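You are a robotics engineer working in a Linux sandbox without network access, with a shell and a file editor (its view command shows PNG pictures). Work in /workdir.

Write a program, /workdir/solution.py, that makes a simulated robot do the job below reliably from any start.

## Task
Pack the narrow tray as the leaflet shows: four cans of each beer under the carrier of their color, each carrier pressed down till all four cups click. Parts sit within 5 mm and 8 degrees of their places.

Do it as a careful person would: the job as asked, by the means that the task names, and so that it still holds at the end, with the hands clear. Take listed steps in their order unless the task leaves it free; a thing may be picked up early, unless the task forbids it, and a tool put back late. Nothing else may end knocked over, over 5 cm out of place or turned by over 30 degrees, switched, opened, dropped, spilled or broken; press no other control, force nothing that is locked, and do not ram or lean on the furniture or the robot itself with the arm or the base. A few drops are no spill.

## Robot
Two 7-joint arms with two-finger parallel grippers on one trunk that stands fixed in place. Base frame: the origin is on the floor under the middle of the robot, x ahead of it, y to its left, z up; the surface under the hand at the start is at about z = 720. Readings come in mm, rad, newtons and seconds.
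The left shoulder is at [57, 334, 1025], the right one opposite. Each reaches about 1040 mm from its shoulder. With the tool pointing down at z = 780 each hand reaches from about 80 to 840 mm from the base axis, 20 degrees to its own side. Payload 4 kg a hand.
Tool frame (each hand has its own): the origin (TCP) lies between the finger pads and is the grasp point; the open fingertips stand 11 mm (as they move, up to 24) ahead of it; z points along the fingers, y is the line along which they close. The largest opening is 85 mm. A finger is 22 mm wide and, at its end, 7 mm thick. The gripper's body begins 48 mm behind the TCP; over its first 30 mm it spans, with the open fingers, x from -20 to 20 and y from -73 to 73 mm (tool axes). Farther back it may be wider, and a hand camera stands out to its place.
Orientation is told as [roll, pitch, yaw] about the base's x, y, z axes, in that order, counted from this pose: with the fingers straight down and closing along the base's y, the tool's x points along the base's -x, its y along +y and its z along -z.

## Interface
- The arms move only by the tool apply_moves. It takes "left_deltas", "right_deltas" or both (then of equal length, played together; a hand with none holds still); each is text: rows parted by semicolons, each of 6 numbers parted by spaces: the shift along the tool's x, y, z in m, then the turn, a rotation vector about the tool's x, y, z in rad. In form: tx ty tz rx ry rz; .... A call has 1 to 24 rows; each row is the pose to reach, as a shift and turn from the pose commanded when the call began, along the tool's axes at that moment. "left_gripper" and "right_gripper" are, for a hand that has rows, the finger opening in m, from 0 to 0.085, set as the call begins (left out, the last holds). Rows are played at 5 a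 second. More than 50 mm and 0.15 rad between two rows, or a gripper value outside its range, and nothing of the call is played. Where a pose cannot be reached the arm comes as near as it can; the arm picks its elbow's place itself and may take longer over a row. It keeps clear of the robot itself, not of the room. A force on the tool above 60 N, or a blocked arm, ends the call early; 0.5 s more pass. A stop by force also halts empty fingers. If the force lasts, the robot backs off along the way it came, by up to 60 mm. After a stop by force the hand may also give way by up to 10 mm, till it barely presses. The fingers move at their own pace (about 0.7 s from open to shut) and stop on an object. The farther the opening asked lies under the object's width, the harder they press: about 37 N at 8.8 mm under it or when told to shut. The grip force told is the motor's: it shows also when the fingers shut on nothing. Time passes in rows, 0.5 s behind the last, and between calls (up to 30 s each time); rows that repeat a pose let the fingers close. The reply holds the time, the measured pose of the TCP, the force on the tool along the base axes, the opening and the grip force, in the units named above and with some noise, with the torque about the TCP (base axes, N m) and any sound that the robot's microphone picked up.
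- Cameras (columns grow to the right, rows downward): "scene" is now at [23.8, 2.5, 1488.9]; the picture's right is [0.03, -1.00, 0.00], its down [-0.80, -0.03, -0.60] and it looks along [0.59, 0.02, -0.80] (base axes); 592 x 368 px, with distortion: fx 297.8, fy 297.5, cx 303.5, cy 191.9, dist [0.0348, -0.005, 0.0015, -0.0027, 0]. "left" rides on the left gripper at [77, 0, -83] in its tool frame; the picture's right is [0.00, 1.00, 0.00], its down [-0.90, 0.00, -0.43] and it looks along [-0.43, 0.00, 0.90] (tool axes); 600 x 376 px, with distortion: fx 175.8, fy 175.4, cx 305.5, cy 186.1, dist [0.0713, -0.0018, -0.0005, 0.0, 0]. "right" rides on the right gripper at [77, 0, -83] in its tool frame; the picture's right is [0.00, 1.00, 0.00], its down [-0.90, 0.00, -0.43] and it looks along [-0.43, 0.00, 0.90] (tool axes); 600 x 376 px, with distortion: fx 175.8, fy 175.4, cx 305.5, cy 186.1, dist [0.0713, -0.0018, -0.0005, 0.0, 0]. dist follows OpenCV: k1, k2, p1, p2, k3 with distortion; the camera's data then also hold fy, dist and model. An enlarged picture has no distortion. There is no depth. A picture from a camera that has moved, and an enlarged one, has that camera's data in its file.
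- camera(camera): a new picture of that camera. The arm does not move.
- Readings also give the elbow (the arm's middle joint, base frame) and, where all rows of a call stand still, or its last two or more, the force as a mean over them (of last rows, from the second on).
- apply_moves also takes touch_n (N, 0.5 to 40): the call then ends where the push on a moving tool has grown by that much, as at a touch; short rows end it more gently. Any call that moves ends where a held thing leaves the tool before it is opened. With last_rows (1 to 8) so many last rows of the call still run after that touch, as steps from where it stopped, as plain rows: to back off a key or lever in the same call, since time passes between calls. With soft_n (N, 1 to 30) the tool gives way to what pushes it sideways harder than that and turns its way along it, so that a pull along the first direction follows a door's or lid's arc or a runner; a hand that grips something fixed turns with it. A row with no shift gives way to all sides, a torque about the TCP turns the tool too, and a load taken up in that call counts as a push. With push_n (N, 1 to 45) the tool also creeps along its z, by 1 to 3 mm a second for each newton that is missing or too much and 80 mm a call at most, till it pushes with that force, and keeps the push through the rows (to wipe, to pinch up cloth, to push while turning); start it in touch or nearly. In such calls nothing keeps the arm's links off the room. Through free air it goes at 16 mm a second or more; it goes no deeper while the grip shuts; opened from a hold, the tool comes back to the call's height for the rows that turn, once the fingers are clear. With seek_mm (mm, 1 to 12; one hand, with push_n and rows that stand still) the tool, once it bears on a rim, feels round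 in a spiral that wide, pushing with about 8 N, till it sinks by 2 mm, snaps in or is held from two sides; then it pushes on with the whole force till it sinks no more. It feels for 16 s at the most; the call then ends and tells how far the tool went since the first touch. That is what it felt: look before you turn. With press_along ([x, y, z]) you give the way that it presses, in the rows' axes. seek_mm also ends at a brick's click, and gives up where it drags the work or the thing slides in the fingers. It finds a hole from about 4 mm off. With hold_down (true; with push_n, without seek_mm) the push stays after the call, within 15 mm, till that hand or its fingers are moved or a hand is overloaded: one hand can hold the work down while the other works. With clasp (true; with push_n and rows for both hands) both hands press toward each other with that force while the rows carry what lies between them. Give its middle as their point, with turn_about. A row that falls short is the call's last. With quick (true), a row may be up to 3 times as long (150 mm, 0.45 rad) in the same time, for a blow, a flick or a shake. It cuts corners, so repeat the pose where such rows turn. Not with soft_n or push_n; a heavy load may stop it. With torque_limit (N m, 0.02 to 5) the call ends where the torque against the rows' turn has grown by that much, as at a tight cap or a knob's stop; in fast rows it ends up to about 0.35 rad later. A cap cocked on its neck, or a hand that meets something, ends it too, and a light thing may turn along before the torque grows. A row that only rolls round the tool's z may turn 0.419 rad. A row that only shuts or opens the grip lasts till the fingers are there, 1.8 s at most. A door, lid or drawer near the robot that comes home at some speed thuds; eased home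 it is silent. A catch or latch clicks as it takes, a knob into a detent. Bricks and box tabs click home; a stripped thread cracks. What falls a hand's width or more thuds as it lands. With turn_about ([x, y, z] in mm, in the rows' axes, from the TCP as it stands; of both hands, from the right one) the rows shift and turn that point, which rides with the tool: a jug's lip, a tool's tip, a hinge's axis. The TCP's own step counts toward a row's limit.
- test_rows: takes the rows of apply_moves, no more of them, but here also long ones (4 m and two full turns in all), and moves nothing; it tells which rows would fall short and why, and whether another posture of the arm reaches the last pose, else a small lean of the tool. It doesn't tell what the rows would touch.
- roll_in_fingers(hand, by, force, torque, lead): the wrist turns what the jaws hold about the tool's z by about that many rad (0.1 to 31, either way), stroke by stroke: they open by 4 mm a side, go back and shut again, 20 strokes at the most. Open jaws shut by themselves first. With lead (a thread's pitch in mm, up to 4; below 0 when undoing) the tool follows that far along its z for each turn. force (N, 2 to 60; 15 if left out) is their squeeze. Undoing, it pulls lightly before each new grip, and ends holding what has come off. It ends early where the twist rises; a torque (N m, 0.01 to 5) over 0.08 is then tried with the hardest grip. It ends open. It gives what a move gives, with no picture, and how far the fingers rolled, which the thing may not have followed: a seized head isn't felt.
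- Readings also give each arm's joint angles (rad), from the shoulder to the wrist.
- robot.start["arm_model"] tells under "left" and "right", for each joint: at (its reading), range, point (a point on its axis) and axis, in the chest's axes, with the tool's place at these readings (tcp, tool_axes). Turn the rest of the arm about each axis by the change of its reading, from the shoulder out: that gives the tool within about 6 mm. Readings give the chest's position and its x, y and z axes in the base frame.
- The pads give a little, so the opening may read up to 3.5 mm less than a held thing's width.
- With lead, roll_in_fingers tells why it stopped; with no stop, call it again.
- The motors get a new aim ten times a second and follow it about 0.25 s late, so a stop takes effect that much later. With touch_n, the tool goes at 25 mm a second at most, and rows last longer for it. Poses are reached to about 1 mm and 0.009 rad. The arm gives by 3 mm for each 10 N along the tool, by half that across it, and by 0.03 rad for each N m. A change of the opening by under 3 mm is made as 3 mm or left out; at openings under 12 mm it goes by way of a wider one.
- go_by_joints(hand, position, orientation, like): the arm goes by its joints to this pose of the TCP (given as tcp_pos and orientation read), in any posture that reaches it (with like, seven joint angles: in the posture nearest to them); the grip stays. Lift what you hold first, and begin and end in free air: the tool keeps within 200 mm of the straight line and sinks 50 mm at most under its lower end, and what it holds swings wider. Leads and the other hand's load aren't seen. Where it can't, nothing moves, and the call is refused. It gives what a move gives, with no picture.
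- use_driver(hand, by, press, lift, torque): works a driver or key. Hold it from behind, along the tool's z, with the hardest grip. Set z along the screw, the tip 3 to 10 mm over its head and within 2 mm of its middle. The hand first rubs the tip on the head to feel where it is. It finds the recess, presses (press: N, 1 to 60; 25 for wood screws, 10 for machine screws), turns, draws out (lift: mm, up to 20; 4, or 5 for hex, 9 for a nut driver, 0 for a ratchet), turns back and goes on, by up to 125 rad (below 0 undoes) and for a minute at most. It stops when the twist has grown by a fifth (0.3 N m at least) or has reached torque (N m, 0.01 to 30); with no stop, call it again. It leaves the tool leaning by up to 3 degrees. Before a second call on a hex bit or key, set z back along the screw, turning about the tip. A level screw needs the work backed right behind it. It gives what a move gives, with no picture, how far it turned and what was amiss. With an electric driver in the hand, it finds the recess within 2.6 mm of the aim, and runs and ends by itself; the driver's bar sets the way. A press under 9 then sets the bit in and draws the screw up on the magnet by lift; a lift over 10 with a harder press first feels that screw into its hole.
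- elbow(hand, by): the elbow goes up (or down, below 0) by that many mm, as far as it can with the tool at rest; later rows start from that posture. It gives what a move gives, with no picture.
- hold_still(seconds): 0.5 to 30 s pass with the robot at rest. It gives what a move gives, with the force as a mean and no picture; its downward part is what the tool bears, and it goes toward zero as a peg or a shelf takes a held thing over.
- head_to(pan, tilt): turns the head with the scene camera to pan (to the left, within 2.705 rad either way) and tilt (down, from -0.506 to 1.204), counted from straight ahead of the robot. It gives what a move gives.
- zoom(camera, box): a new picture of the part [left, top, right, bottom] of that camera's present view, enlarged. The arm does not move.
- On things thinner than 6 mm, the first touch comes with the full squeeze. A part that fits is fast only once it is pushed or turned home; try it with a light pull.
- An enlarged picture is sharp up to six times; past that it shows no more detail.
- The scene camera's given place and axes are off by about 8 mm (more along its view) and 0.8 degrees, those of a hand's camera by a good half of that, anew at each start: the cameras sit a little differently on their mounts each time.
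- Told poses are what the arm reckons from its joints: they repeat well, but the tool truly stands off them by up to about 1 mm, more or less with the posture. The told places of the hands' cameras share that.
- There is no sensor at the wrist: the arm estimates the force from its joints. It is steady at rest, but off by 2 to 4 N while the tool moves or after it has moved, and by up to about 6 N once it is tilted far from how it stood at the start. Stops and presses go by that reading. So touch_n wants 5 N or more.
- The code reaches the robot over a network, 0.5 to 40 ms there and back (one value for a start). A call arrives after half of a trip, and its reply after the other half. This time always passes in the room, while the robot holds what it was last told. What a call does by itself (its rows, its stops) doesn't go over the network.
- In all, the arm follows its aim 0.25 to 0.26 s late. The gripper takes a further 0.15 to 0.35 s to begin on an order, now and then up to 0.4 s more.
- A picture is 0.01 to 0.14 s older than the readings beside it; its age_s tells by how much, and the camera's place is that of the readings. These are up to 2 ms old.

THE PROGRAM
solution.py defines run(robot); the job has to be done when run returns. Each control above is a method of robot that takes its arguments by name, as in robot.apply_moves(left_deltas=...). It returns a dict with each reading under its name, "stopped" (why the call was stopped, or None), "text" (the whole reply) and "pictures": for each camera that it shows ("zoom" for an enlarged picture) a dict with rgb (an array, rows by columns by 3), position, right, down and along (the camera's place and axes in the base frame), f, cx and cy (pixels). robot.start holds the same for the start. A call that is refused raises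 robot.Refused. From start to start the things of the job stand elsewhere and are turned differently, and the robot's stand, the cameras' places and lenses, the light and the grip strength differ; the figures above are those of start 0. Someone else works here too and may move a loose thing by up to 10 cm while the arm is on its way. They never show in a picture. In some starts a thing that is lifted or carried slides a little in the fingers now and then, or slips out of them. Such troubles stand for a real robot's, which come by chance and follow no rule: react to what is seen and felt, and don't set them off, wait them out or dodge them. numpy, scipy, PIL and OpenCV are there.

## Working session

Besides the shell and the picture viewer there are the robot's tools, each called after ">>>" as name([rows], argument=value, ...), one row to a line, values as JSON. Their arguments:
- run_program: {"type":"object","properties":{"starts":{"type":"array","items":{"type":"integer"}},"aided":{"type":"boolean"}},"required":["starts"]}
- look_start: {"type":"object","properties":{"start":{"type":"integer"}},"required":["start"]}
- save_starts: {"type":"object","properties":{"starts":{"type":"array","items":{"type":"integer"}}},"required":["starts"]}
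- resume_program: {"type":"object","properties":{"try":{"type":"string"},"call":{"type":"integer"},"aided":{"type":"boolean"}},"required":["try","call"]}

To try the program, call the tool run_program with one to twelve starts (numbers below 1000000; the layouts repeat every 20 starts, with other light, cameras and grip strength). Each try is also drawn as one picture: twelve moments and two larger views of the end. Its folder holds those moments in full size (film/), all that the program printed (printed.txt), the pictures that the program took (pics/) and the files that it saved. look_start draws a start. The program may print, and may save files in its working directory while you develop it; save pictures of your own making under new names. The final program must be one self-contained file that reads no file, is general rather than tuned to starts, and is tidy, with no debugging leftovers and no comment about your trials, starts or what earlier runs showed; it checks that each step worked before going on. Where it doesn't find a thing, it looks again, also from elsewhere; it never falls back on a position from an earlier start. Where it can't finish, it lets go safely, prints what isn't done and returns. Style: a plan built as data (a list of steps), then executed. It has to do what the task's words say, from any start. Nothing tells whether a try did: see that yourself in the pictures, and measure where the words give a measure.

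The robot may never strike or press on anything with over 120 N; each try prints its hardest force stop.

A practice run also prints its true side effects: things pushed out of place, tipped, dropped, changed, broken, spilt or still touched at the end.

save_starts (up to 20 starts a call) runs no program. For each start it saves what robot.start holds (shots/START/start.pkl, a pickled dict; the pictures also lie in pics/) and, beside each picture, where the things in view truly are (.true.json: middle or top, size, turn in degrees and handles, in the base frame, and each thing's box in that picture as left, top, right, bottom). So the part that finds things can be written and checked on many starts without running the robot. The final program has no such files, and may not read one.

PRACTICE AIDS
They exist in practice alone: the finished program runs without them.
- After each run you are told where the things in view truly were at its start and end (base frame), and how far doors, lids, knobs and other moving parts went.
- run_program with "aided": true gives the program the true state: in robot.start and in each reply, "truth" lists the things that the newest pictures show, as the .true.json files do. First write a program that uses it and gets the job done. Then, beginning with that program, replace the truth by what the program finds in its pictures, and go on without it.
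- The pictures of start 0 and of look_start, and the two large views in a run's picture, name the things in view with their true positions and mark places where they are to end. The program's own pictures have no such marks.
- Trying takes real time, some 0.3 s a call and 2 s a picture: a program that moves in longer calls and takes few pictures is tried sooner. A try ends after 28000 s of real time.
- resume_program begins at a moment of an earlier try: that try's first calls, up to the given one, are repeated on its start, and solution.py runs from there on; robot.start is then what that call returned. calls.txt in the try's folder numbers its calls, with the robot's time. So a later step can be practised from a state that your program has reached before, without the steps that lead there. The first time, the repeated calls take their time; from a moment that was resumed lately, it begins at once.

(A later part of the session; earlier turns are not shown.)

```bash
cd /workdir/runs; for s in 39 59; do echo == $s; grep -E "^(plan|Setback|not in reach|short|swing|TRACE|stand|lying)|REPLY" 056_start$s/printed.txt | grep -v "heard: snap" | cut -c1-260; done
```

```text
== 39
plan left orange [625.99 284.3 ] [730.47 168.52] cost 4.0 yaws 6 -1 tilt 8 rise 73 [ 0.98  0.11 18.  ] t 26.5
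plan left orange [733.17 426.77] [663.48 169.87] cost 2.2 yaws 21 -1 tilt 8 rise 73 [ 0.92  0.36 18.  ] t 83.5
plan left orange [ 505.28 -281.91] [729.11 101.53] cost 11.2 yaws -46 44 tilt 20 rise 73 [ 3.84 -4.   18.  ] t 117.8
plan right orange [ 625.13 -382.22] [662.13 102.88] cost 5.6 yaws -9 44 tilt 14 rise 73 [ 4.69 -0.71 18.  ] t 43.5
plan left blue [525.54 301.91] [727.76  34.54] cost 11.1 yaws 6 111 tilt -20 rise 73 [-2.53 -0.28 18.  ] t 160.4
plan left blue [623.44 447.41] [660.78  35.9 ] cost 5.0 yaws 21 44 tilt 0 rise 73 [ 0.  0. 18.] t 254.5
  REPLY t=265.6 stopped in row 10 (left hand): the held thing left the tool; the commanded pose is now the measured one
Setback while trying to stand two cans of their beer in column 3 of the tray: the left hand was stopped: stopped in row 10 (left hand): the held thing left the tool; the commanded pose is now the measured one
plan left blue [621.15 403.16] [660.78  35.9 ] cost 4.8 yaws 21 44 tilt 0 rise 73 [ 0.  0. 18.] t 269.6
plan right blue [ 500.77 -381.96] [726.41 -32.44] cost 8.3 yaws -16 -129 tilt -14 rise 73 [-1.68  0.49 18.  ] t 211.6
plan right blue [ 725.09 -282.32] [659.42 -31.09] cost 3.6 yaws -9 -46 tilt 0 rise 73 [ 0.  0. 18.] t 350.3
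plan left white [477.2  420.99] [658.07 -98.08] cost 67.0 yaws 21 119 tilt -14 rise 73 [-1.63 -0.64 18.  ] t 312.2
plan left white [736.37 291.89] [469.94 300.38] cost 69.4 yaws 6 6 tilt 8 rise 73 [ 0.98  0.11 18.  ] t 432.8
plan left white [467.34 301.2 ] [559.94 300.38] cost 68.2 yaws 6 6 tilt 0 rise 73 [ 0.  0. 18.] t 466.6
plan left white [557.99 301.75] [619.94 270.38] cost 68.2 yaws 6 6 tilt 0 rise 73 [ 0.  0. 18.] t 502.2
plan left white [616.81 270.36] [469.94 300.38] cost 68.3 yaws 6 6 tilt 0 rise 73 [ 0.  0. 18.] t 538.9
not in reach left [6.34 6.34 0.  ]
plan left white [467.64 301.19] [619.94 270.38] cost 68.3 yaws 6 6 tilt 0 rise 73 [ 0.  0. 18.] t 570.1
  REPLY t=584.2 stopped in row 16 (left hand): the held thing left the tool; the commanded pose is now the measured one
Setback while trying to stand two cans of their beer in column 5 of the tray: the left hand was stopped: stopped in row 16 (left hand): the held thing left the tool; the commanded pose is now the measured one
plan left white [586.03 290.39] [679.94 270.38] cost 68.2 yaws 6 6 tilt 0 rise 73 [ 0.  0. 18.] t 588.4
plan left white [677.09 270.66] [469.94 300.38] cost 68.4 yaws 6 6 tilt 0 rise 73 [ 0.  0. 18.] t 623.9
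not in reach left [6.34 6.34 0.  ]
not in reach left [6.34 6.34 0.  ]
plan left white [468.52 302.  ] [679.94 285.38] cost 68.4 yaws 6 6 tilt 0 rise 73 [ 0.  0. 18.] t 658.9
plan left white [678.6  285.76] [469.94 300.38] cost 68.4 yaws 6 6 tilt 0 rise 73 [ 0.  0. 18.] t 690.6
  REPLY t=704.7 stopped in row 8 (left hand): the held thing left the tool; the commanded pose is now the measured one
Setback while trying to stand two cans of their beer in column 5 of the tray: the left hand was stopped: stopped in row 8 (left hand): the held thing left the tool; the commanded pose is now the measured one
plan left white [653.01 284.03] [469.94 300.38] cost 68.4 yaws 6 6 tilt 0 rise 73 [ 0.  0. 18.] t 709.1
not in reach left [6.34 6.34 0.  ]
not in reach left [6.34 6.34 0.  ]
not in reach left [6.34 6.34 0.  ]
plan left white [467.43 301.18] [559.94 300.38] cost 69.0 yaws 6 6 tilt 8 rise 73 [ 0.98  0.11 18.  ] t 746.9
not in reach left [6.34 6.34 0.  ]
plan left white [557.47 301.09] [469.94 300.38] cost 68.2 yaws 6 6 tilt 0 rise 73 [ 0.  0. 18.] t 779.3
not in reach left [6.34 6.34 0.  ]
not in reach left [6.34 6.34 0.  ]
not in reach left [6.34 6.34 0.  ]
not in reach left [6.34 6.34 8.  ]
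plan left white [468.01 301.12] [559.94 300.38] cost 69.0 yaws 6 6 tilt -8 rise 73 [-0.98 -0.11 18.  ] t 811.4
  REPLY t=822.6 stopped in row 4 (left hand): the held thing left the tool; the commanded pose is now the measured one
Setback while trying to stand two cans of their beer in column 5 of the tray: the left hand was stopped: stopped in row 4 (left hand): the held thing left the tool; the commanded pose is now the measured one
not in reach left [6.34 6.34 0.  ]
not in reach left [6.34 6.34 0.  ]
not in reach left [6.34 6.34 0.  ]
not in reach left [6.34 6.34 8.  ]
not in reach left [ 6.34  6.34 -8.  ]
plan left white [468.79 303.69] [619.94 270.38] cost 69.2 yaws 6 6 tilt 8 rise 73 [ 0.98  0.11 18.  ] t 826.4
not in reach left [6.34 6.34 0.  ]
plan left white [617.46 271.41] [469.94 300.38] cost 69.2 yaws 6 6 tilt 8 rise 73 [ 0.98  0.11 18.  ] t 861.9
not in reach left [6.34 6.34 0.  ]
not in reach left [6.34 6.34 0.  ]
not in reach left [6.34 6.34 0.  ]
not in reach left [6.34 6.34 8.  ]
not in reach left [ 6.34  6.34 -8.  ]
not in reach left [6.34 6.34 8.  ]
plan left white [466.84 301.72] [619.94 270.38] cost 69.2 yaws 6 -9 tilt -8 rise 73 [-0.98 -0.11 18.  ] t 895.0
not in reach left [6.34 6.34 0.  ]
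not in reach left [6.34 6.34 8.  ]
plan left white [617.12 271.64] [469.94 300.38] cost 69.2 yaws -1 6 tilt -8 rise 73 [-0.98  0.02 18.  ] t 933.7
not in reach left [6.34 6.34 0.  ]
not in reach left [6.34 6.34 0.  ]
not in reach left [6.34 6.34 0.  ]
not in reach left [6.34 6.34 8.  ]
not in reach left [ 6.34  6.34 -8.  ]
not in reach left [6.34 6.34 8.  ]
not in reach left [ 6.34 -8.66 -8.  ]
plan left white [467.3  301.47] [679.94 285.38] cost 69.3 yaws 6 14 tilt 8 rise 73 [ 0.98  0.11 18.  ] t 966.1
not in reach left [6.34 6.34 0.  ]
plan left white [677.93 286.1 ] [469.94 300.38] cost 69.3 yaws 6 6 tilt -8 rise 73 [-0.98 -0.11 18.  ] t 1000.2
not in reach left [6.34 6.34 0.  ]
not in reach left [6.34 6.34 0.  ]
not in reach left [6.34 6.34 0.  ]
not in reach left [6.34 6.34 8.  ]
not in reach left [ 6.34  6.34 -8.  ]
not in reach left [6.34 6.34 8.  ]
not in reach left [ 6.34 -8.66 -8.  ]
not in reach left [ 6.34 13.84  8.  ]
plan left white [468.28 300.69] [679.94 285.38] cost 69.3 yaws 6 14 tilt -8 rise 73 [-0.98 -0.11 18.  ] t 1034.8
  REPLY t=1046.4 stopped in row 5 (left hand): the held thing left the tool; the commanded pose is now the measured one
Setback while trying to stand two cans of their beer in column 5 of the tray: the left hand was stopped: stopped in row 5 (left hand): the held thing left the tool; the commanded pose is now the measured one
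not in reach left [6.34 6.34 0.  ]
not in reach left [6.34 6.34 0.  ]
not in reach left [6.34 6.34 0.  ]
not in reach left [6.34 6.34 8.  ]
not in reach left [ 6.34  6.34 -8.  ]
not in reach left [6.34 6.34 8.  ]
not in reach left [ 6.34 -8.66 -8.  ]
not in reach left [ 6.34 13.84  8.  ]
not in reach left [ 6.34 13.84 -8.  ]
plan left white [469.5  300.34] [559.94 300.38] cost 69.7 yaws 6 6 tilt 14 rise 73 [ 1.73  0.19 18.  ] t 1050.4
not in reach left [6.34 6.34 0.  ]
not in reach left [6.34 6.34 0.  ]
plan left white [557.7  301.18] [679.94 285.38] cost 68.3 yaws 6 6 tilt 0 rise 73 [ 0.  0. 18.] t 1085.3
not in reach left [6.34 6.34 0.  ]
plan left white [677.66 286.28] [469.94 300.38] cost 69.3 yaws 6 6 tilt 8 rise 73 [ 0.98  0.11 18.  ] t 1117.5
not in reach left [6.34 6.34 0.  ]
not in reach left [6.34 6.34 0.  ]
not in reach left [6.34 6.34 0.  ]
not in reach left [6.34 6.34 8.  ]
not in reach left [ 6.34  6.34 -8.  ]
not in reach left [6.34 6.34 8.  ]
not in reach left [ 6.34 -8.66 -8.  ]
not in reach left [ 6.34 13.84  8.  ]
not in reach left [ 6.34 13.84 -8.  ]
not in reach left [ 6.34  6.34 14.  ]
plan left white [466.61 301.42] [559.94 300.38] cost 69.7 yaws 6 6 tilt -14 rise 73 [-1.73 -0.19 18.  ] t 1156.1
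not in reach left [6.34 6.34 0.  ]
not in reach left [6.34 6.34 0.  ]
not in reach left [6.34 6.34 0.  ]
plan left white [557.47 301.93] [619.94 270.38] cost 69.0 yaws 6 6 tilt 8 rise 73 [ 0.98  0.11 18.  ] t 1190.0
not in reach left [6.34 6.34 0.  ]
not in reach left [6.34 6.34 8.  ]
not in reach left [-8.66  6.34 -8.  ]
plan left white [617.91 270.75] [469.94 300.38] cost 69.8 yaws 6 6 tilt 14 rise 73 [ 1.73  0.19 18.  ] t 1228.2
not in reach left [6.34 6.34 0.  ]
not in reach left [6.34 6.34 0.  ]
not in reach left [6.34 6.34 0.  ]
not in reach left [6.34 6.34 8.  ]
not in reach left [ 6.34  6.34 -8.  ]
not in reach left [6.34 6.34 8.  ]
not in reach left [ 6.34 -8.66 -8.  ]
not in reach left [ 6.34 13.84  8.  ]
not in reach left [ 6.34 13.84 -8.  ]
not in reach left [ 6.34  6.34 14.  ]
not in reach left [  6.34   6.34 -14.  ]
plan left white [466.81 301.16] [619.94 270.38] cost 69.8 yaws 6 6 tilt 14 rise 73 [ 1.73  0.19 18.  ] t 1266.8
not in reach left [6.34 6.34 0.  ]
not in reach left [6.34 6.34 8.  ]
not in reach left [-8.66  6.34 -8.  ]
not in reach left [ 6.34  6.34 14.  ]
plan left white [618.17 271.28] [469.94 300.38] cost 69.9 yaws -9 6 tilt -14 rise 73 [-1.73  0.26 18.  ] t 1294.9
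  REPLY t=1308.3 stopped in row 6 (left hand): the held thing left the tool; the commanded pose is now the measured one
Setback while trying to stand two cans of their beer in column 5 of the tray: the left hand was stopped: stopped in row 6 (left hand): the held thing left the tool; the commanded pose is now the measured one
not in reach left [6.34 6.34 0.  ]
not in reach left [6.34 6.34 8.  ]
not in reach left [-8.66  6.34 -8.  ]
not in reach left [ 6.34  6.34 14.  ]
not in reach left [ 28.84   6.34 -14.  ]
plan left white [620.41 268.89] [469.94 300.38] cost 70.4 yaws 6 6 tilt 20 rise 73 [ 2.53  0.28 18.  ] t 1313.4
not in reach left [6.34 6.34 0.  ]
not in reach left [6.34 6.34 0.  ]
not in reach left [6.34 6.34 0.  ]
not in reach left [6.34 6.34 8.  ]
not in reach left [ 6.34  6.34 -8.  ]
not in reach left [6.34 6.34 8.  ]
not in reach left [ 6.34 -8.66 -8.  ]
not in reach left [ 6.34 13.84  8.  ]
not in reach left [ 6.34 13.84 -8.  ]
not in reach left [ 6.34  6.34 14.  ]
not in reach left [  6.34   6.34 -14.  ]
not in reach left [ 6.34  6.34 14.  ]
plan left white [467.63 301.35] [619.94 270.38] cost 69.9 yaws 6 -9 tilt -14 rise 73 [-1.73 -0.19 18.  ] t 1347.8
not in reach left [6.34 6.34 0.  ]
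not in reach left [6.34 6.34 8.  ]
not in reach left [-8.66  6.34 -8.  ]
not in reach left [ 6.34  6.34 14.  ]
not in reach left [ -8.66   6.34 -14.  ]
not in reach left [ 6.34  6.34 20.  ]
plan left white [617.28 271.34] [469.94 300.38] cost 70.5 yaws 29 6 tilt -20 rise 73 [-2.23 -1.23 18.  ] t 1380.5
not in reach left [6.34 6.34 0.  ]
not in reach left [6.34 6.34 0.  ]
not in reach left [6.34 6.34 0.  ]
not in reach left [6.34 6.34 8.  ]
not in reach left [ 6.34  6.34 -8.  ]
not in reach left [6.34 6.34 8.  ]
not in reach left [ 6.34 -8.66 -8.  ]
not in reach left [ 6.34 13.84  8.  ]
not in reach left [ 6.34 13.84 -8.  ]
not in reach left [ 6.34  6.34 14.  ]
not in reach left [  6.34   6.34 -14.  ]
not in reach left [ 6.34  6.34 14.  ]
not in reach left [  6.34  -8.66 -14.  ]
plan left white [466.67 300.72] [679.94 285.38] cost 69.9 yaws 6 -1 tilt 14 rise 73 [ 1.73  0.19 18.  ] t 1412.0
not in reach left [6.34 6.34 0.  ]
not in reach left [6.34 6.34 8.  ]
not in reach left [ 6.34  6.34 -8.  ]
plan left white [677.38 286.47] [469.94 300.38] cost 69.9 yaws -1 6 tilt 14 rise 73 [ 1.74 -0.04 18.  ] t 1449.4
not in reach left [6.34 6.34 0.  ]
not in reach left [6.34 6.34 0.  ]
not in reach left [6.34 6.34 0.  ]
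not in reach left [6.34 6.34 8.  ]
not in reach left [ 6.34  6.34 -8.  ]
not in reach left [6.34 6.34 8.  ]
not in reach left [ 6.34 -8.66 -8.  ]
not in reach left [ 6.34 13.84  8.  ]
not in reach left [ 6.34 13.84 -8.  ]
not in reach left [ 6.34  6.34 14.  ]
not in reach left [  6.34   6.34 -14.  ]
not in reach left [ 6.34  6.34 14.  ]
not in reach left [  6.34  -8.66 -14.  ]
not in reach left [ 6.34 -1.16 14.  ]
plan left white [467.88 301.31] [679.94 285.38] cost 70.2 yaws 6 59 tilt -14 rise 73 [-1.73 -0.19 18.  ] t 1488.9
not in reach left [6.34 6.34 0.  ]
not in reach left [ 6.34  6.34 -8.  ]
not in reach left [-1.16  6.34  8.  ]
not in reach left [-1.16  6.34 14.  ]
plan left white [678.01 283.74] [469.94 300.38] cost 70.1 yaws 51 6 tilt -14 rise 73 [-1.09 -1.36 18.  ] t 1520.2
not in reach left [6.34 6.34 0.  ]
not in reach left [6.34 6.34 0.  ]
not in reach left [6.34 6.34 0.  ]
not in reach left [6.34 6.34 8.  ]
not in reach left [ 6.34  6.34 -8.  ]
not in reach left [6.34 6.34 8.  ]
not in reach left [ 6.34 -8.66 -8.  ]
not in reach left [ 6.34 13.84  8.  ]
not in reach left [ 6.34 13.84 -8.  ]
not in reach left [ 6.34  6.34 14.  ]
not in reach left [  6.34   6.34 -14.  ]
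not in reach left [ 6.34  6.34 14.  ]
not in reach left [  6.34  -8.66 -14.  ]
not in reach left [ 6.34 -1.16 14.  ]
not in reach left [  6.34  58.84 -14.  ]
plan left white [467.98 301.63] [559.94 300.38] cost 70.3 yaws 6 6 tilt 20 rise 73 [ 2.53  0.28 18.  ] t 1558.5
not in reach left [6.34 6.34 0.  ]
not in reach left [6.34 6.34 0.  ]
not in reach left [6.34 6.34 0.  ]
not in reach left [6.34 6.34 8.  ]
plan left white [558.05 301.09] [469.94 300.38] cost 69.0 yaws 6 6 tilt 8 rise 73 [ 0.98  0.11 18.  ] t 1589.0
not in reach left [6.34 6.34 0.  ]
not in reach left [6.34 6.34 0.  ]
not in reach left [6.34 6.34 0.  ]
not in reach left [6.34 6.34 8.  ]
not in reach left [ 6.34  6.34 -8.  ]
not in reach left [6.34 6.34 8.  ]
not in reach left [ 6.34 -8.66 -8.  ]
not in reach left [ 6.34 13.84  8.  ]
not in reach left [ 6.34 13.84 -8.  ]
not in reach left [ 6.34  6.34 14.  ]
not in reach left [  6.34   6.34 -14.  ]
not in reach left [ 6.34  6.34 14.  ]
not in reach left [  6.34  -8.66 -14.  ]
not in reach left [ 6.34 -1.16 14.  ]
not in reach left [  6.34  58.84 -14.  ]
not in reach left [ 6.34  6.34 20.  ]
plan left white [467.31 300.82] [559.94 300.38] cost 70.3 yaws 6 6 tilt -20 rise 73 [-2.53 -0.28 18.  ] t 1618.3
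not in reach left [6.34 6.34 0.  ]
not in reach left [6.34 6.34 0.  ]
not in reach left [6.34 6.34 0.  ]
not in reach left [6.34 6.34 8.  ]
not in reach left [6.34 6.34 8.  ]
plan left white [557.82 301.1 ] [469.94 300.38] cost 69.0 yaws 6 6 tilt -8 rise 73 [-0.98 -0.11 18.  ] t 1648.8
not in reach left [6.34 6.34 0.  ]
not in reach left [6.34 6.34 0.  ]
not in reach left [6.34 6.34 0.  ]
not in reach left [6.34 6.34 8.  ]
not in reach left [ 6.34  6.34 -8.  ]
not in reach left [6.34 6.34 8.  ]
not in reach left [ 6.34 -8.66 -8.  ]
not in reach left [ 6.34 13.84  8.  ]
not in reach left [ 6.34 13.84 -8.  ]
not in reach left [ 6.34  6.34 14.  ]
not in reach left [  6.34   6.34 -14.  ]
not in reach left [ 6.34  6.34 14.  ]
not in reach left [  6.34  -8.66 -14.  ]
not in reach left [ 6.34 -1.16 14.  ]
not in reach left [  6.34  58.84 -14.  ]
not in reach left [ 6.34  6.34 20.  ]
not in reach left [  6.34   6.34 -20.  ]
plan left white [467.27 302.47] [619.94 270.38] cost 70.4 yaws 6 6 tilt 20 rise 73 [ 2.53  0.28 18.  ] t 1682.0
not in reach left [6.34 6.34 0.  ]
not in reach left [6.34 6.34 8.  ]
not in reach left [-8.66  6.34 -8.  ]
not in reach left [ 6.34  6.34 14.  ]
not in reach left [ -8.66   6.34 -14.  ]
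not in reach left [ 6.34  6.34 20.  ]
< truncated lines 269-304 >
...opped: stopped in row 4 (right hand): the held thing left the tool; the commanded pose is now the measured one
== 59
plan left orange [625.62 285.13] [730.17 169.15] cost 3.9 yaws 6 -1 tilt 8 rise 73 [ 0.98  0.11 18.  ] t 25.9
plan left orange [732.61 427.8 ] [663.18 170.44] cost 2.2 yaws 21 -1 tilt 8 rise 73 [ 0.92  0.36 18.  ] t 84.5
plan left orange [ 505.66 -281.76] [728.87 102.16] cost 11.2 yaws -46 44 tilt 20 rise 73 [ 3.85 -4.   18.  ] t 113.7
plan right orange [ 625.49 -381.83] [661.89 103.46] cost 5.6 yaws -9 44 tilt 14 rise 73 [ 4.69 -0.71 18.  ] t 42.2
plan left blue [525.16 302.63] [727.58  35.17] cost 10.9 yaws 6 111 tilt -20 rise 73 [-2.53 -0.28 18.  ] t 154.3
Setback while trying to stand two cans of their beer in column 3 of the tray: the can didn't reach the floor
not in reach left [  6.39 111.39 -20.  ]
plan left blue [622.95 448.41] [727.58  35.17] cost 11.0 yaws 51 111 tilt -20 rise 73 [-1.59 -1.99 18.  ] t 256.3
plan left blue [524.66 301.93] [660.59  36.47] cost 4.6 yaws 6 44 tilt 0 rise 73 [ 0.  0. 18.] t 298.6
plan right blue [ 725.44 -281.64] [726.28 -31.82] cost 8.3 yaws -91 -129 tilt -14 rise 73 [ 0.03  1.74 18.  ] t 202.5
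plan right blue [ 501.22 -381.81] [659.29 -30.52] cost 4.2 yaws -16 -46 tilt 0 rise 73 [ 0.  0. 18.] t 372.9
plan left white [476.96 421.94] [657.99 -97.51] cost 66.9 yaws 21 119 tilt -14 rise 73 [-1.63 -0.64 18.  ] t 338.4
plan left white [735.97 292.87] [469.91 315.73] cost 69.4 yaws 6 6 tilt 8 rise 73 [ 0.98  0.11 18.  ] t 457.4
plan left white [467.96 316.82] [559.91 315.73] cost 68.2 yaws 6 6 tilt 0 rise 73 [ 0.  0. 18.] t 500.0
plan left white [556.93 316.45] [619.91 270.73] cost 68.2 yaws 6 6 tilt 0 rise 73 [ 0.  0. 18.] t 534.6
plan left white [617.99 271.78] [469.91 315.73] cost 68.3 yaws 6 6 tilt 0 rise 73 [ 0.  0. 18.] t 568.1
not in reach left [6.39 6.39 0.  ]
plan left white [466.25 317.24] [619.91 270.73] cost 68.4 yaws 6 6 tilt 0 rise 73 [ 0.  0. 18.] t 603.2
not in reach left [6.39 6.39 0.  ]
plan left white [616.68 271.39] [469.91 315.73] cost 69.2 yaws 6 6 tilt 8 rise 73 [ 0.98  0.11 18.  ] t 635.9
not in reach left [6.39 6.39 0.  ]
not in reach left [6.39 6.39 0.  ]
plan left white [467.71 317.54] [679.91 285.73] cost 68.5 yaws 6 6 tilt 0 rise 73 [ 0.  0. 18.] t 672.0
plan left white [678.13 286.81] [469.91 315.73] cost 68.5 yaws 6 6 tilt 0 rise 73 [ 0.  0. 18.] t 710.1
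not in reach left [6.39 6.39 0.  ]
not in reach left [6.39 6.39 0.  ]
not in reach left [6.39 6.39 0.  ]
plan left white [467.69 317.27] [559.91 315.73] cost 69.0 yaws 6 6 tilt 8 rise 73 [ 0.98  0.11 18.  ] t 745.3
not in reach left [6.39 6.39 0.  ]
plan left white [557.87 317.13] [469.91 315.73] cost 68.2 yaws 6 6 tilt 0 rise 73 [ 0.  0. 18.] t 778.6
not in reach left [6.39 6.39 0.  ]
not in reach left [6.39 6.39 0.  ]
not in reach left [6.39 6.39 0.  ]
not in reach left [6.39 6.39 8.  ]
plan left white [467.39 317.59] [559.91 315.73] cost 69.1 yaws 6 6 tilt -8 rise 73 [-0.98 -0.11 18.  ] t 810.8
not in reach left [6.39 6.39 0.  ]
not in reach left [6.39 6.39 0.  ]
plan left white [557.13 316.96] [679.91 285.73] cost 68.3 yaws 6 6 tilt 0 rise 73 [ 0.  0. 18.] t 845.0
not in reach left [6.39 6.39 0.  ]
plan left white [676.56 286.55] [469.91 315.73] cost 69.3 yaws 6 6 tilt -8 rise 73 [-0.98 -0.11 18.  ] t 874.9
not in reach left [6.39 6.39 0.  ]
not in reach left [6.39 6.39 0.  ]
not in reach left [6.39 6.39 0.  ]
not in reach left [6.39 6.39 8.  ]
not in reach left [ 6.39  6.39 -8.  ]
plan left white [466.72 317.25] [619.91 270.73] cost 69.2 yaws 6 6 tilt 8 rise 73 [ 0.98  0.11 18.  ] t 908.6
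not in reach left [6.39 6.39 0.  ]
not in reach left [6.39 6.39 8.  ]
plan left white [617.91 272.04] [469.91 315.73] cost 69.2 yaws -9 6 tilt -8 rise 73 [-0.97  0.15 18.  ] t 946.9
not in reach left [6.39 6.39 0.  ]
not in reach left [6.39 6.39 0.  ]
not in reach left [6.39 6.39 0.  ]
not in reach left [6.39 6.39 8.  ]
not in reach left [ 6.39  6.39 -8.  ]
not in reach left [6.39 6.39 8.  ]
plan left white [467.37 317.65] [619.91 270.73] cost 69.3 yaws 6 -9 tilt -8 rise 73 [-0.98 -0.11 18.  ] t 981.5
not in reach left [6.39 6.39 0.  ]
not in reach left [6.39 6.39 8.  ]
not in reach left [-8.61  6.39 -8.  ]
plan left white [616.99 271.95] [469.91 315.73] cost 69.8 yaws 6 6 tilt 14 rise 73 [ 1.73  0.19 18.  ] t 1013.7
not in reach left [6.39 6.39 0.  ]
not in reach left [6.39 6.39 0.  ]
not in reach left [6.39 6.39 0.  ]
not in reach left [6.39 6.39 8.  ]
not in reach left [ 6.39  6.39 -8.  ]
not in reach left [6.39 6.39 8.  ]
not in reach left [ 6.39 -8.61 -8.  ]
plan left white [466.84 317.33] [679.91 285.73] cost 69.3 yaws 6 14 tilt 8 rise 73 [ 0.98  0.11 18.  ] t 1051.5
not in reach left [6.39 6.39 0.  ]
not in reach left [13.89  6.39 -8.  ]
plan left white [677.99 286.34] [469.91 315.73] cost 69.3 yaws 14 6 tilt 8 rise 73 [ 0.96  0.24 18.  ] t 1090.7
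not in reach left [6.39 6.39 0.  ]
not in reach left [6.39 6.39 0.  ]
not in reach left [6.39 6.39 0.  ]
not in reach left [6.39 6.39 8.  ]
not in reach left [ 6.39  6.39 -8.  ]
not in reach left [6.39 6.39 8.  ]
not in reach left [ 6.39 -8.61 -8.  ]
not in reach left [ 6.39 13.89  8.  ]
plan left white [467.2  316.84] [679.91 285.73] cost 69.4 yaws 6 21 tilt -8 rise 73 [-0.98 -0.11 18.  ] t 1120.6
not in reach left [6.39 6.39 0.  ]
not in reach left [ 6.39  6.39 -8.  ]
not in reach left [6.39 6.39 8.  ]
plan left white [677.01 286.51] [469.91 315.73] cost 69.9 yaws -1 6 tilt 14 rise 73 [ 1.74 -0.03 18.  ] t 1156.9
not in reach left [6.39 6.39 0.  ]
not in reach left [6.39 6.39 0.  ]
not in reach left [6.39 6.39 0.  ]
not in reach left [6.39 6.39 8.  ]
not in reach left [ 6.39  6.39 -8.  ]
not in reach left [6.39 6.39 8.  ]
not in reach left [ 6.39 -8.61 -8.  ]
not in reach left [ 6.39 13.89  8.  ]
not in reach left [ 6.39 21.39 -8.  ]
plan left white [467.36 316.99] [559.91 315.73] cost 69.7 yaws 6 6 tilt 14 rise 73 [ 1.73  0.19 18.  ] t 1194.7
not in reach left [6.39 6.39 0.  ]
not in reach left [6.39 6.39 0.  ]
not in reach left [6.39 6.39 0.  ]
plan left white [557.8  317.49] [619.91 270.73] cost 69.0 yaws 6 6 tilt 8 rise 73 [ 0.98  0.11 18.  ] t 1225.4
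not in reach left [6.39 6.39 0.  ]
not in reach left [6.39 6.39 8.  ]
not in reach left [-1.11  6.39 -8.  ]
not in reach left [ 6.39  6.39 14.  ]
plan left white [617.   272.98] [469.91 315.73] cost 69.9 yaws -9 6 tilt -14 rise 73 [-1.73  0.26 18.  ] t 1262.6
not in reach left [6.39 6.39 0.  ]
not in reach left [6.39 6.39 0.  ]
not in reach left [6.39 6.39 0.  ]
not in reach left [6.39 6.39 8.  ]
not in reach left [ 6.39  6.39 -8.  ]
not in reach left [6.39 6.39 8.  ]
not in reach left [ 6.39 -8.61 -8.  ]
not in reach left [ 6.39 13.89  8.  ]
not in reach left [ 6.39 21.39 -8.  ]
not in reach left [ 6.39  6.39 14.  ]
plan left white [467.76 318.04] [559.91 315.73] cost 69.7 yaws 6 6 tilt -14 rise 73 [-1.73 -0.19 18.  ] t 1294.2
not in reach left [6.39 6.39 0.  ]
not in reach left [6.39 6.39 0.  ]
not in reach left [6.39 6.39 0.  ]
not in reach left [6.39 6.39 8.  ]
plan left white [554.74 316.76] [469.91 315.73] cost 69.0 yaws 6 6 tilt 8 rise 73 [ 0.98  0.11 18.  ] t 1328.3
not in reach left [6.39 6.39 0.  ]
not in reach left [6.39 6.39 0.  ]
not in reach left [6.39 6.39 0.  ]
not in reach left [6.39 6.39 8.  ]
not in reach left [ 6.39  6.39 -8.  ]
not in reach left [6.39 6.39 8.  ]
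not in reach left [ 6.39 -8.61 -8.  ]
not in reach left [ 6.39 13.89  8.  ]
not in reach left [ 6.39 21.39 -8.  ]
not in reach left [ 6.39  6.39 14.  ]
not in reach left [  6.39   6.39 -14.  ]
plan left white [467.16 318.11] [619.91 270.73] cost 69.8 yaws 6 6 tilt 14 rise 73 [ 1.73  0.19 18.  ] t 1355.6
not in reach left [6.39 6.39 0.  ]
not in reach left [6.39 6.39 8.  ]
not in reach left [-8.61  6.39 -8.  ]
not in reach left [ 6.39  6.39 14.  ]
not in reach left [ -8.61   6.39 -14.  ]
plan left white [617.21 272.15] [469.91 315.73] cost 70.4 yaws 6 6 tilt 20 rise 73 [ 2.53  0.28 18.  ] t 1389.7
not in reach left [6.39 6.39 0.  ]
not in reach left [6.39 6.39 0.  ]
not in reach left [6.39 6.39 0.  ]
not in reach left [6.39 6.39 8.  ]
not in reach left [ 6.39  6.39 -8.  ]
not in reach left [6.39 6.39 8.  ]
not in reach left [ 6.39 -8.61 -8.  ]
not in reach left [ 6.39 13.89  8.  ]
not in reach left [ 6.39 21.39 -8.  ]
not in reach left [ 6.39  6.39 14.  ]
not in reach left [  6.39   6.39 -14.  ]
not in reach left [ 6.39  6.39 14.  ]
plan left white [467.69 317.47] [619.91 270.73] cost 69.9 yaws 6 -9 tilt -14 rise 73 [-1.73 -0.19 18.  ] t 1422.9
not in reach left [6.39 6.39 0.  ]
not in reach left [6.39 6.39 8.  ]
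not in reach left [-1.11  6.39 -8.  ]
not in reach left [ 6.39  6.39 14.  ]
not in reach left [ -8.61   6.39 -14.  ]
not in reach left [ 6.39  6.39 20.  ]
plan left white [616.92 272.73] [469.91 315.73] cost 70.5 yaws 29 6 tilt -20 rise 73 [-2.23 -1.23 18.  ] t 1451.8
not in reach left [6.39 6.39 0.  ]
not in reach left [6.39 6.39 0.  ]
not in reach left [6.39 6.39 0.  ]
not in reach left [6.39 6.39 8.  ]
not in reach left [ 6.39  6.39 -8.  ]
not in reach left [6.39 6.39 8.  ]
not in reach left [ 6.39 -8.61 -8.  ]
not in reach left [ 6.39 13.89  8.  ]
not in reach left [ 6.39 21.39 -8.  ]
not in reach left [ 6.39  6.39 14.  ]
not in reach left [  6.39   6.39 -14.  ]
not in reach left [ 6.39  6.39 14.  ]
not in reach left [  6.39  -8.61 -14.  ]
plan left white [467.62 317.39] [679.91 285.73] cost 70.0 yaws 6 -1 tilt 14 rise 73 [ 1.73  0.19 18.  ] t 1482.7
not in reach left [6.39 6.39 0.  ]
not in reach left [6.39 6.39 8.  ]
not in reach left [ 6.39  6.39 -8.  ]
not in reach left [ 6.39  6.39 14.  ]
plan left white [677.62 287.68] [469.91 315.73] cost 70.2 yaws 59 6 tilt -14 rise 73 [-0.9  -1.49 18.  ] t 1519.2
not in reach left [6.39 6.39 0.  ]
not in reach left [6.39 6.39 0.  ]
not in reach left [6.39 6.39 0.  ]
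not in reach left [6.39 6.39 8.  ]
not in reach left [ 6.39  6.39 -8.  ]
not in reach left [6.39 6.39 8.  ]
not in reach left [ 6.39 -8.61 -8.  ]
not in reach left [ 6.39 13.89  8.  ]
not in reach left [ 6.39 21.39 -8.  ]
not in reach left [ 6.39  6.39 14.  ]
not in reach left [  6.39   6.39 -14.  ]
not in reach left [ 6.39  6.39 14.  ]
not in reach left [  6.39  -8.61 -14.  ]
not in reach left [ 6.39 -1.11 14.  ]
plan left white [467.41 317.54] [679.91 285.73] cost 70.2 yaws 6 59 tilt -14 rise 73 [-1.73 -0.19 18.  ] t 1556.9
not in reach left [6.39 6.39 0.  ]
not in reach left [13.89  6.39 -8.  ]
not in reach left [13.89  6.39  8.  ]
not in reach left [-1.11  6.39 14.  ]
not in reach left [ 58.89   6.39 -14.  ]
plan left white [678.51 285.57] [469.91 315.73] cost 70.6 yaws -1 6 tilt 20 rise 73 [ 2.55 -0.05 18.  ] t 1589.9
not in reach left [6.39 6.39 0.  ]
not in reach left [6.39 6.39 0.  ]
not in reach left [6.39 6.39 0.  ]
not in reach left [6.39 6.39 8.  ]
not in reach left [ 6.39  6.39 -8.  ]
not in reach left [6.39 6.39 8.  ]
not in reach left [ 6.39 -8.61 -8.  ]
not in reach left [ 6.39 13.89  8.  ]
not in reach left [ 6.39 21.39 -8.  ]
not in reach left [ 6.39  6.39 14.  ]
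not in reach left [  6.39   6.39 -14.  ]
not in reach left [ 6.39  6.39 14.  ]
not in reach left [  6.39  -8.61 -14.  ]
not in reach left [ 6.39 -1.11 14.  ]
not in reach left [  6.39  58.89 -14.  ]
plan left white [467.09 317.  ] [559.91 315.73] cost 70.3 yaws 6 6 tilt 20 rise 73 [ 2.53  0.28 18.  ] t 1626.0
not in reach left [6.39 6.39 0.  ]
not in reach left [6.39 6.39 0.  ]
not in reach left [6.39 6.39 0.  ]
not in reach left [6.39 6.39 8.  ]
not in reach left [6.39 6.39 8.  ]
plan left white [557.07 316.71] [469.91 315.73] cost 69.0 yaws 6 6 tilt -8 rise 73 [-0.98 -0.11 18.  ] t 1661.9
not in reach left [6.39 6.39 0.  ]
not in reach left [6.39 6.39 0.  ]
not in reach left [6.39 6.39 0.  ]
not in reach left [6.39 6.39 8.  ]
not in reach left [ 6.39  6.39 -8.  ]
not in reach left [6.39 6.39 8.  ]
not in reach left [ 6.39 -8.61 -8.  ]
not in reach left [ 6.39 13.89  8.  ]
not in reach left [ 6.39 21.39 -8.  ]
not in reach left [ 6.39  6.39 14.  ]
not in reach left [  6.39   6.39 -14.  ]
not in reach left [ 6.39  6.39 14.  ]
not in reach left [  6.39  -8.61 -14.  ]
not in reach left [ 6.39 -1.11 14.  ]
not in reach left [  6.39  58.89 -14.  ]
not in reach left [ 6.39  6.39 20.  ]
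plan left white [467.17 316.53] [559.91 315.73] cost 70.3 yaws 6 6 tilt -20 rise 73 [-2.53 -0.28 18.  ] t 1696.0
not in reach left [6.39 6.39 0.  ]
not in reach left [6.39 6.39 0.  ]
not in reach left [6.39 6.39 0.  ]
not in reach left [6.39 6.39 8.  ]
not in reach left [6.39 6.39 8.  ]
not in reach left [ 6.39  6.39 -8.  ]
plan left white [557.37 317.7 ] [619.91 270.73] cost 69.1 yaws 6 -9 tilt -8 rise 73 [-0.98 -0.11 18.  ] t 1730.4
not in reach left [6.39 6.39 0.  ]
not in reach left [6.39 6.39 8.  ]
not in reach left [-1.11  6.39 -8.  ]
not in reach left [ 6.39  6.39 14.  ]
not in reach left [ -8.61   6.39 -14.  ]
not in reach left [ 6.39  6.39 20.  ]
not in reach left [ 28.89   6.39 -20.  ]
plan left white [616.62 271.69] [469.91 315.73] cost 71.1 yaws 36 6 tilt -25 rise 73 [-2.63 -1.94 18.  ] t 1764.2
not in reach left [6.39 6.39 0.  ]
not in reach left [6.39 6.39 0.  ]
not in reach left [6.39 6.39 0.  ]
not in reach left [6.39 6.39 8.  ]
not in reach left [ 6.39  6.39 -8.  ]
not in reach left [6.39 6.39 8.  ]
not in reach left [ 6.39 -8.61 -8.  ]
not in reach left [ 6.39 13.89  8.  ]
not in reach left [ 6.39 21.39 -8.  ]
not in reach left [ 6.39  6.39 14.  ]
not in reach left [  6.39   6.39 -14.  ]
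not in reach left [ 6.39  6.39 14.  ]
not in reach left [  6.39  -8.61 -14.  ]
not in reach left [ 6.39 -1.11 14.  ]
not in reach left [  6.39  58.89 -14.  ]
not in reach left [ 6.39  6.39 20.  ]
not in reach left [  6.39   6.39 -20.  ]
plan left white [467.06 316.41] [619.91 270.73] cost 70.4 yaws 6 6 tilt 20 rise 73 [ 2.53  0.28 18.  ] t 1803.6
not in reach left [6.39 6.39 0.  ]
not in reach left [6.39 6.39 8.  ]
not in reach left [-8.61  6.39 -8.  ]
not in reach left [ 6.39  6.39 14.  ]
not in reach left [ -8.61   6.39 -14.  ]
not in reach left [ 6.39  6.39 20.  ]
not in reach left [ 28.89   6.39 -20.  ]
not in reach left [ 36.39   6.39 -25.  ]
plan left white [617.35 271.3 ] [ 469.91 -284.27] cost 73.9 yaws 6 -54 tilt 14 rise 73 [ 1.73  0.19 18.  ] t 1834.6
short [-4.2  -0.5   1.17] 4.389 [ 0. -0.  0.] [-1.39  0.58 -1.61  1.49  0.59  1.66  2.77]
plan right white [ 623.56 -266.22] [ 829.91 -164.27] cost 71.7 yaws -1 14 tilt 20 rise 73 [ 2.55 -0.05 18.  ] t 412.7
plan right white [ 829.61 -164.54] [ 574.91 -284.27] cost 20.1 yaws 14 -9 tilt 20 rise 73 [ 2.47  0.61 18.  ] t 1918.2
plan right white [ 575.02 -283.18] [ 574.91 -374.27] cost 16.3 yaws -9 -16 tilt 0 rise 73 [ 0.  0. 18.] t 1955.5
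plan right white [ 468.22 -281.45] [724.98 -98.8 ] cost 8.1 yaws -1 -136 tilt -8 rise 73 [-0.98  0.02 15.  ] t 1991.4
plan right white [ 730.56 -397.48] [ 723.68 -165.79] cost 6.5 yaws -114 -106 tilt -8 rise 73 [ 0.39  0.9  18.  ] t 2026.3
plan right white [ 574.96 -374.82] [ 656.7  -164.49] cost 3.4 yaws -16 -136 tilt 0 rise 73 [ 0.  0. 18.] t 2063.7
```

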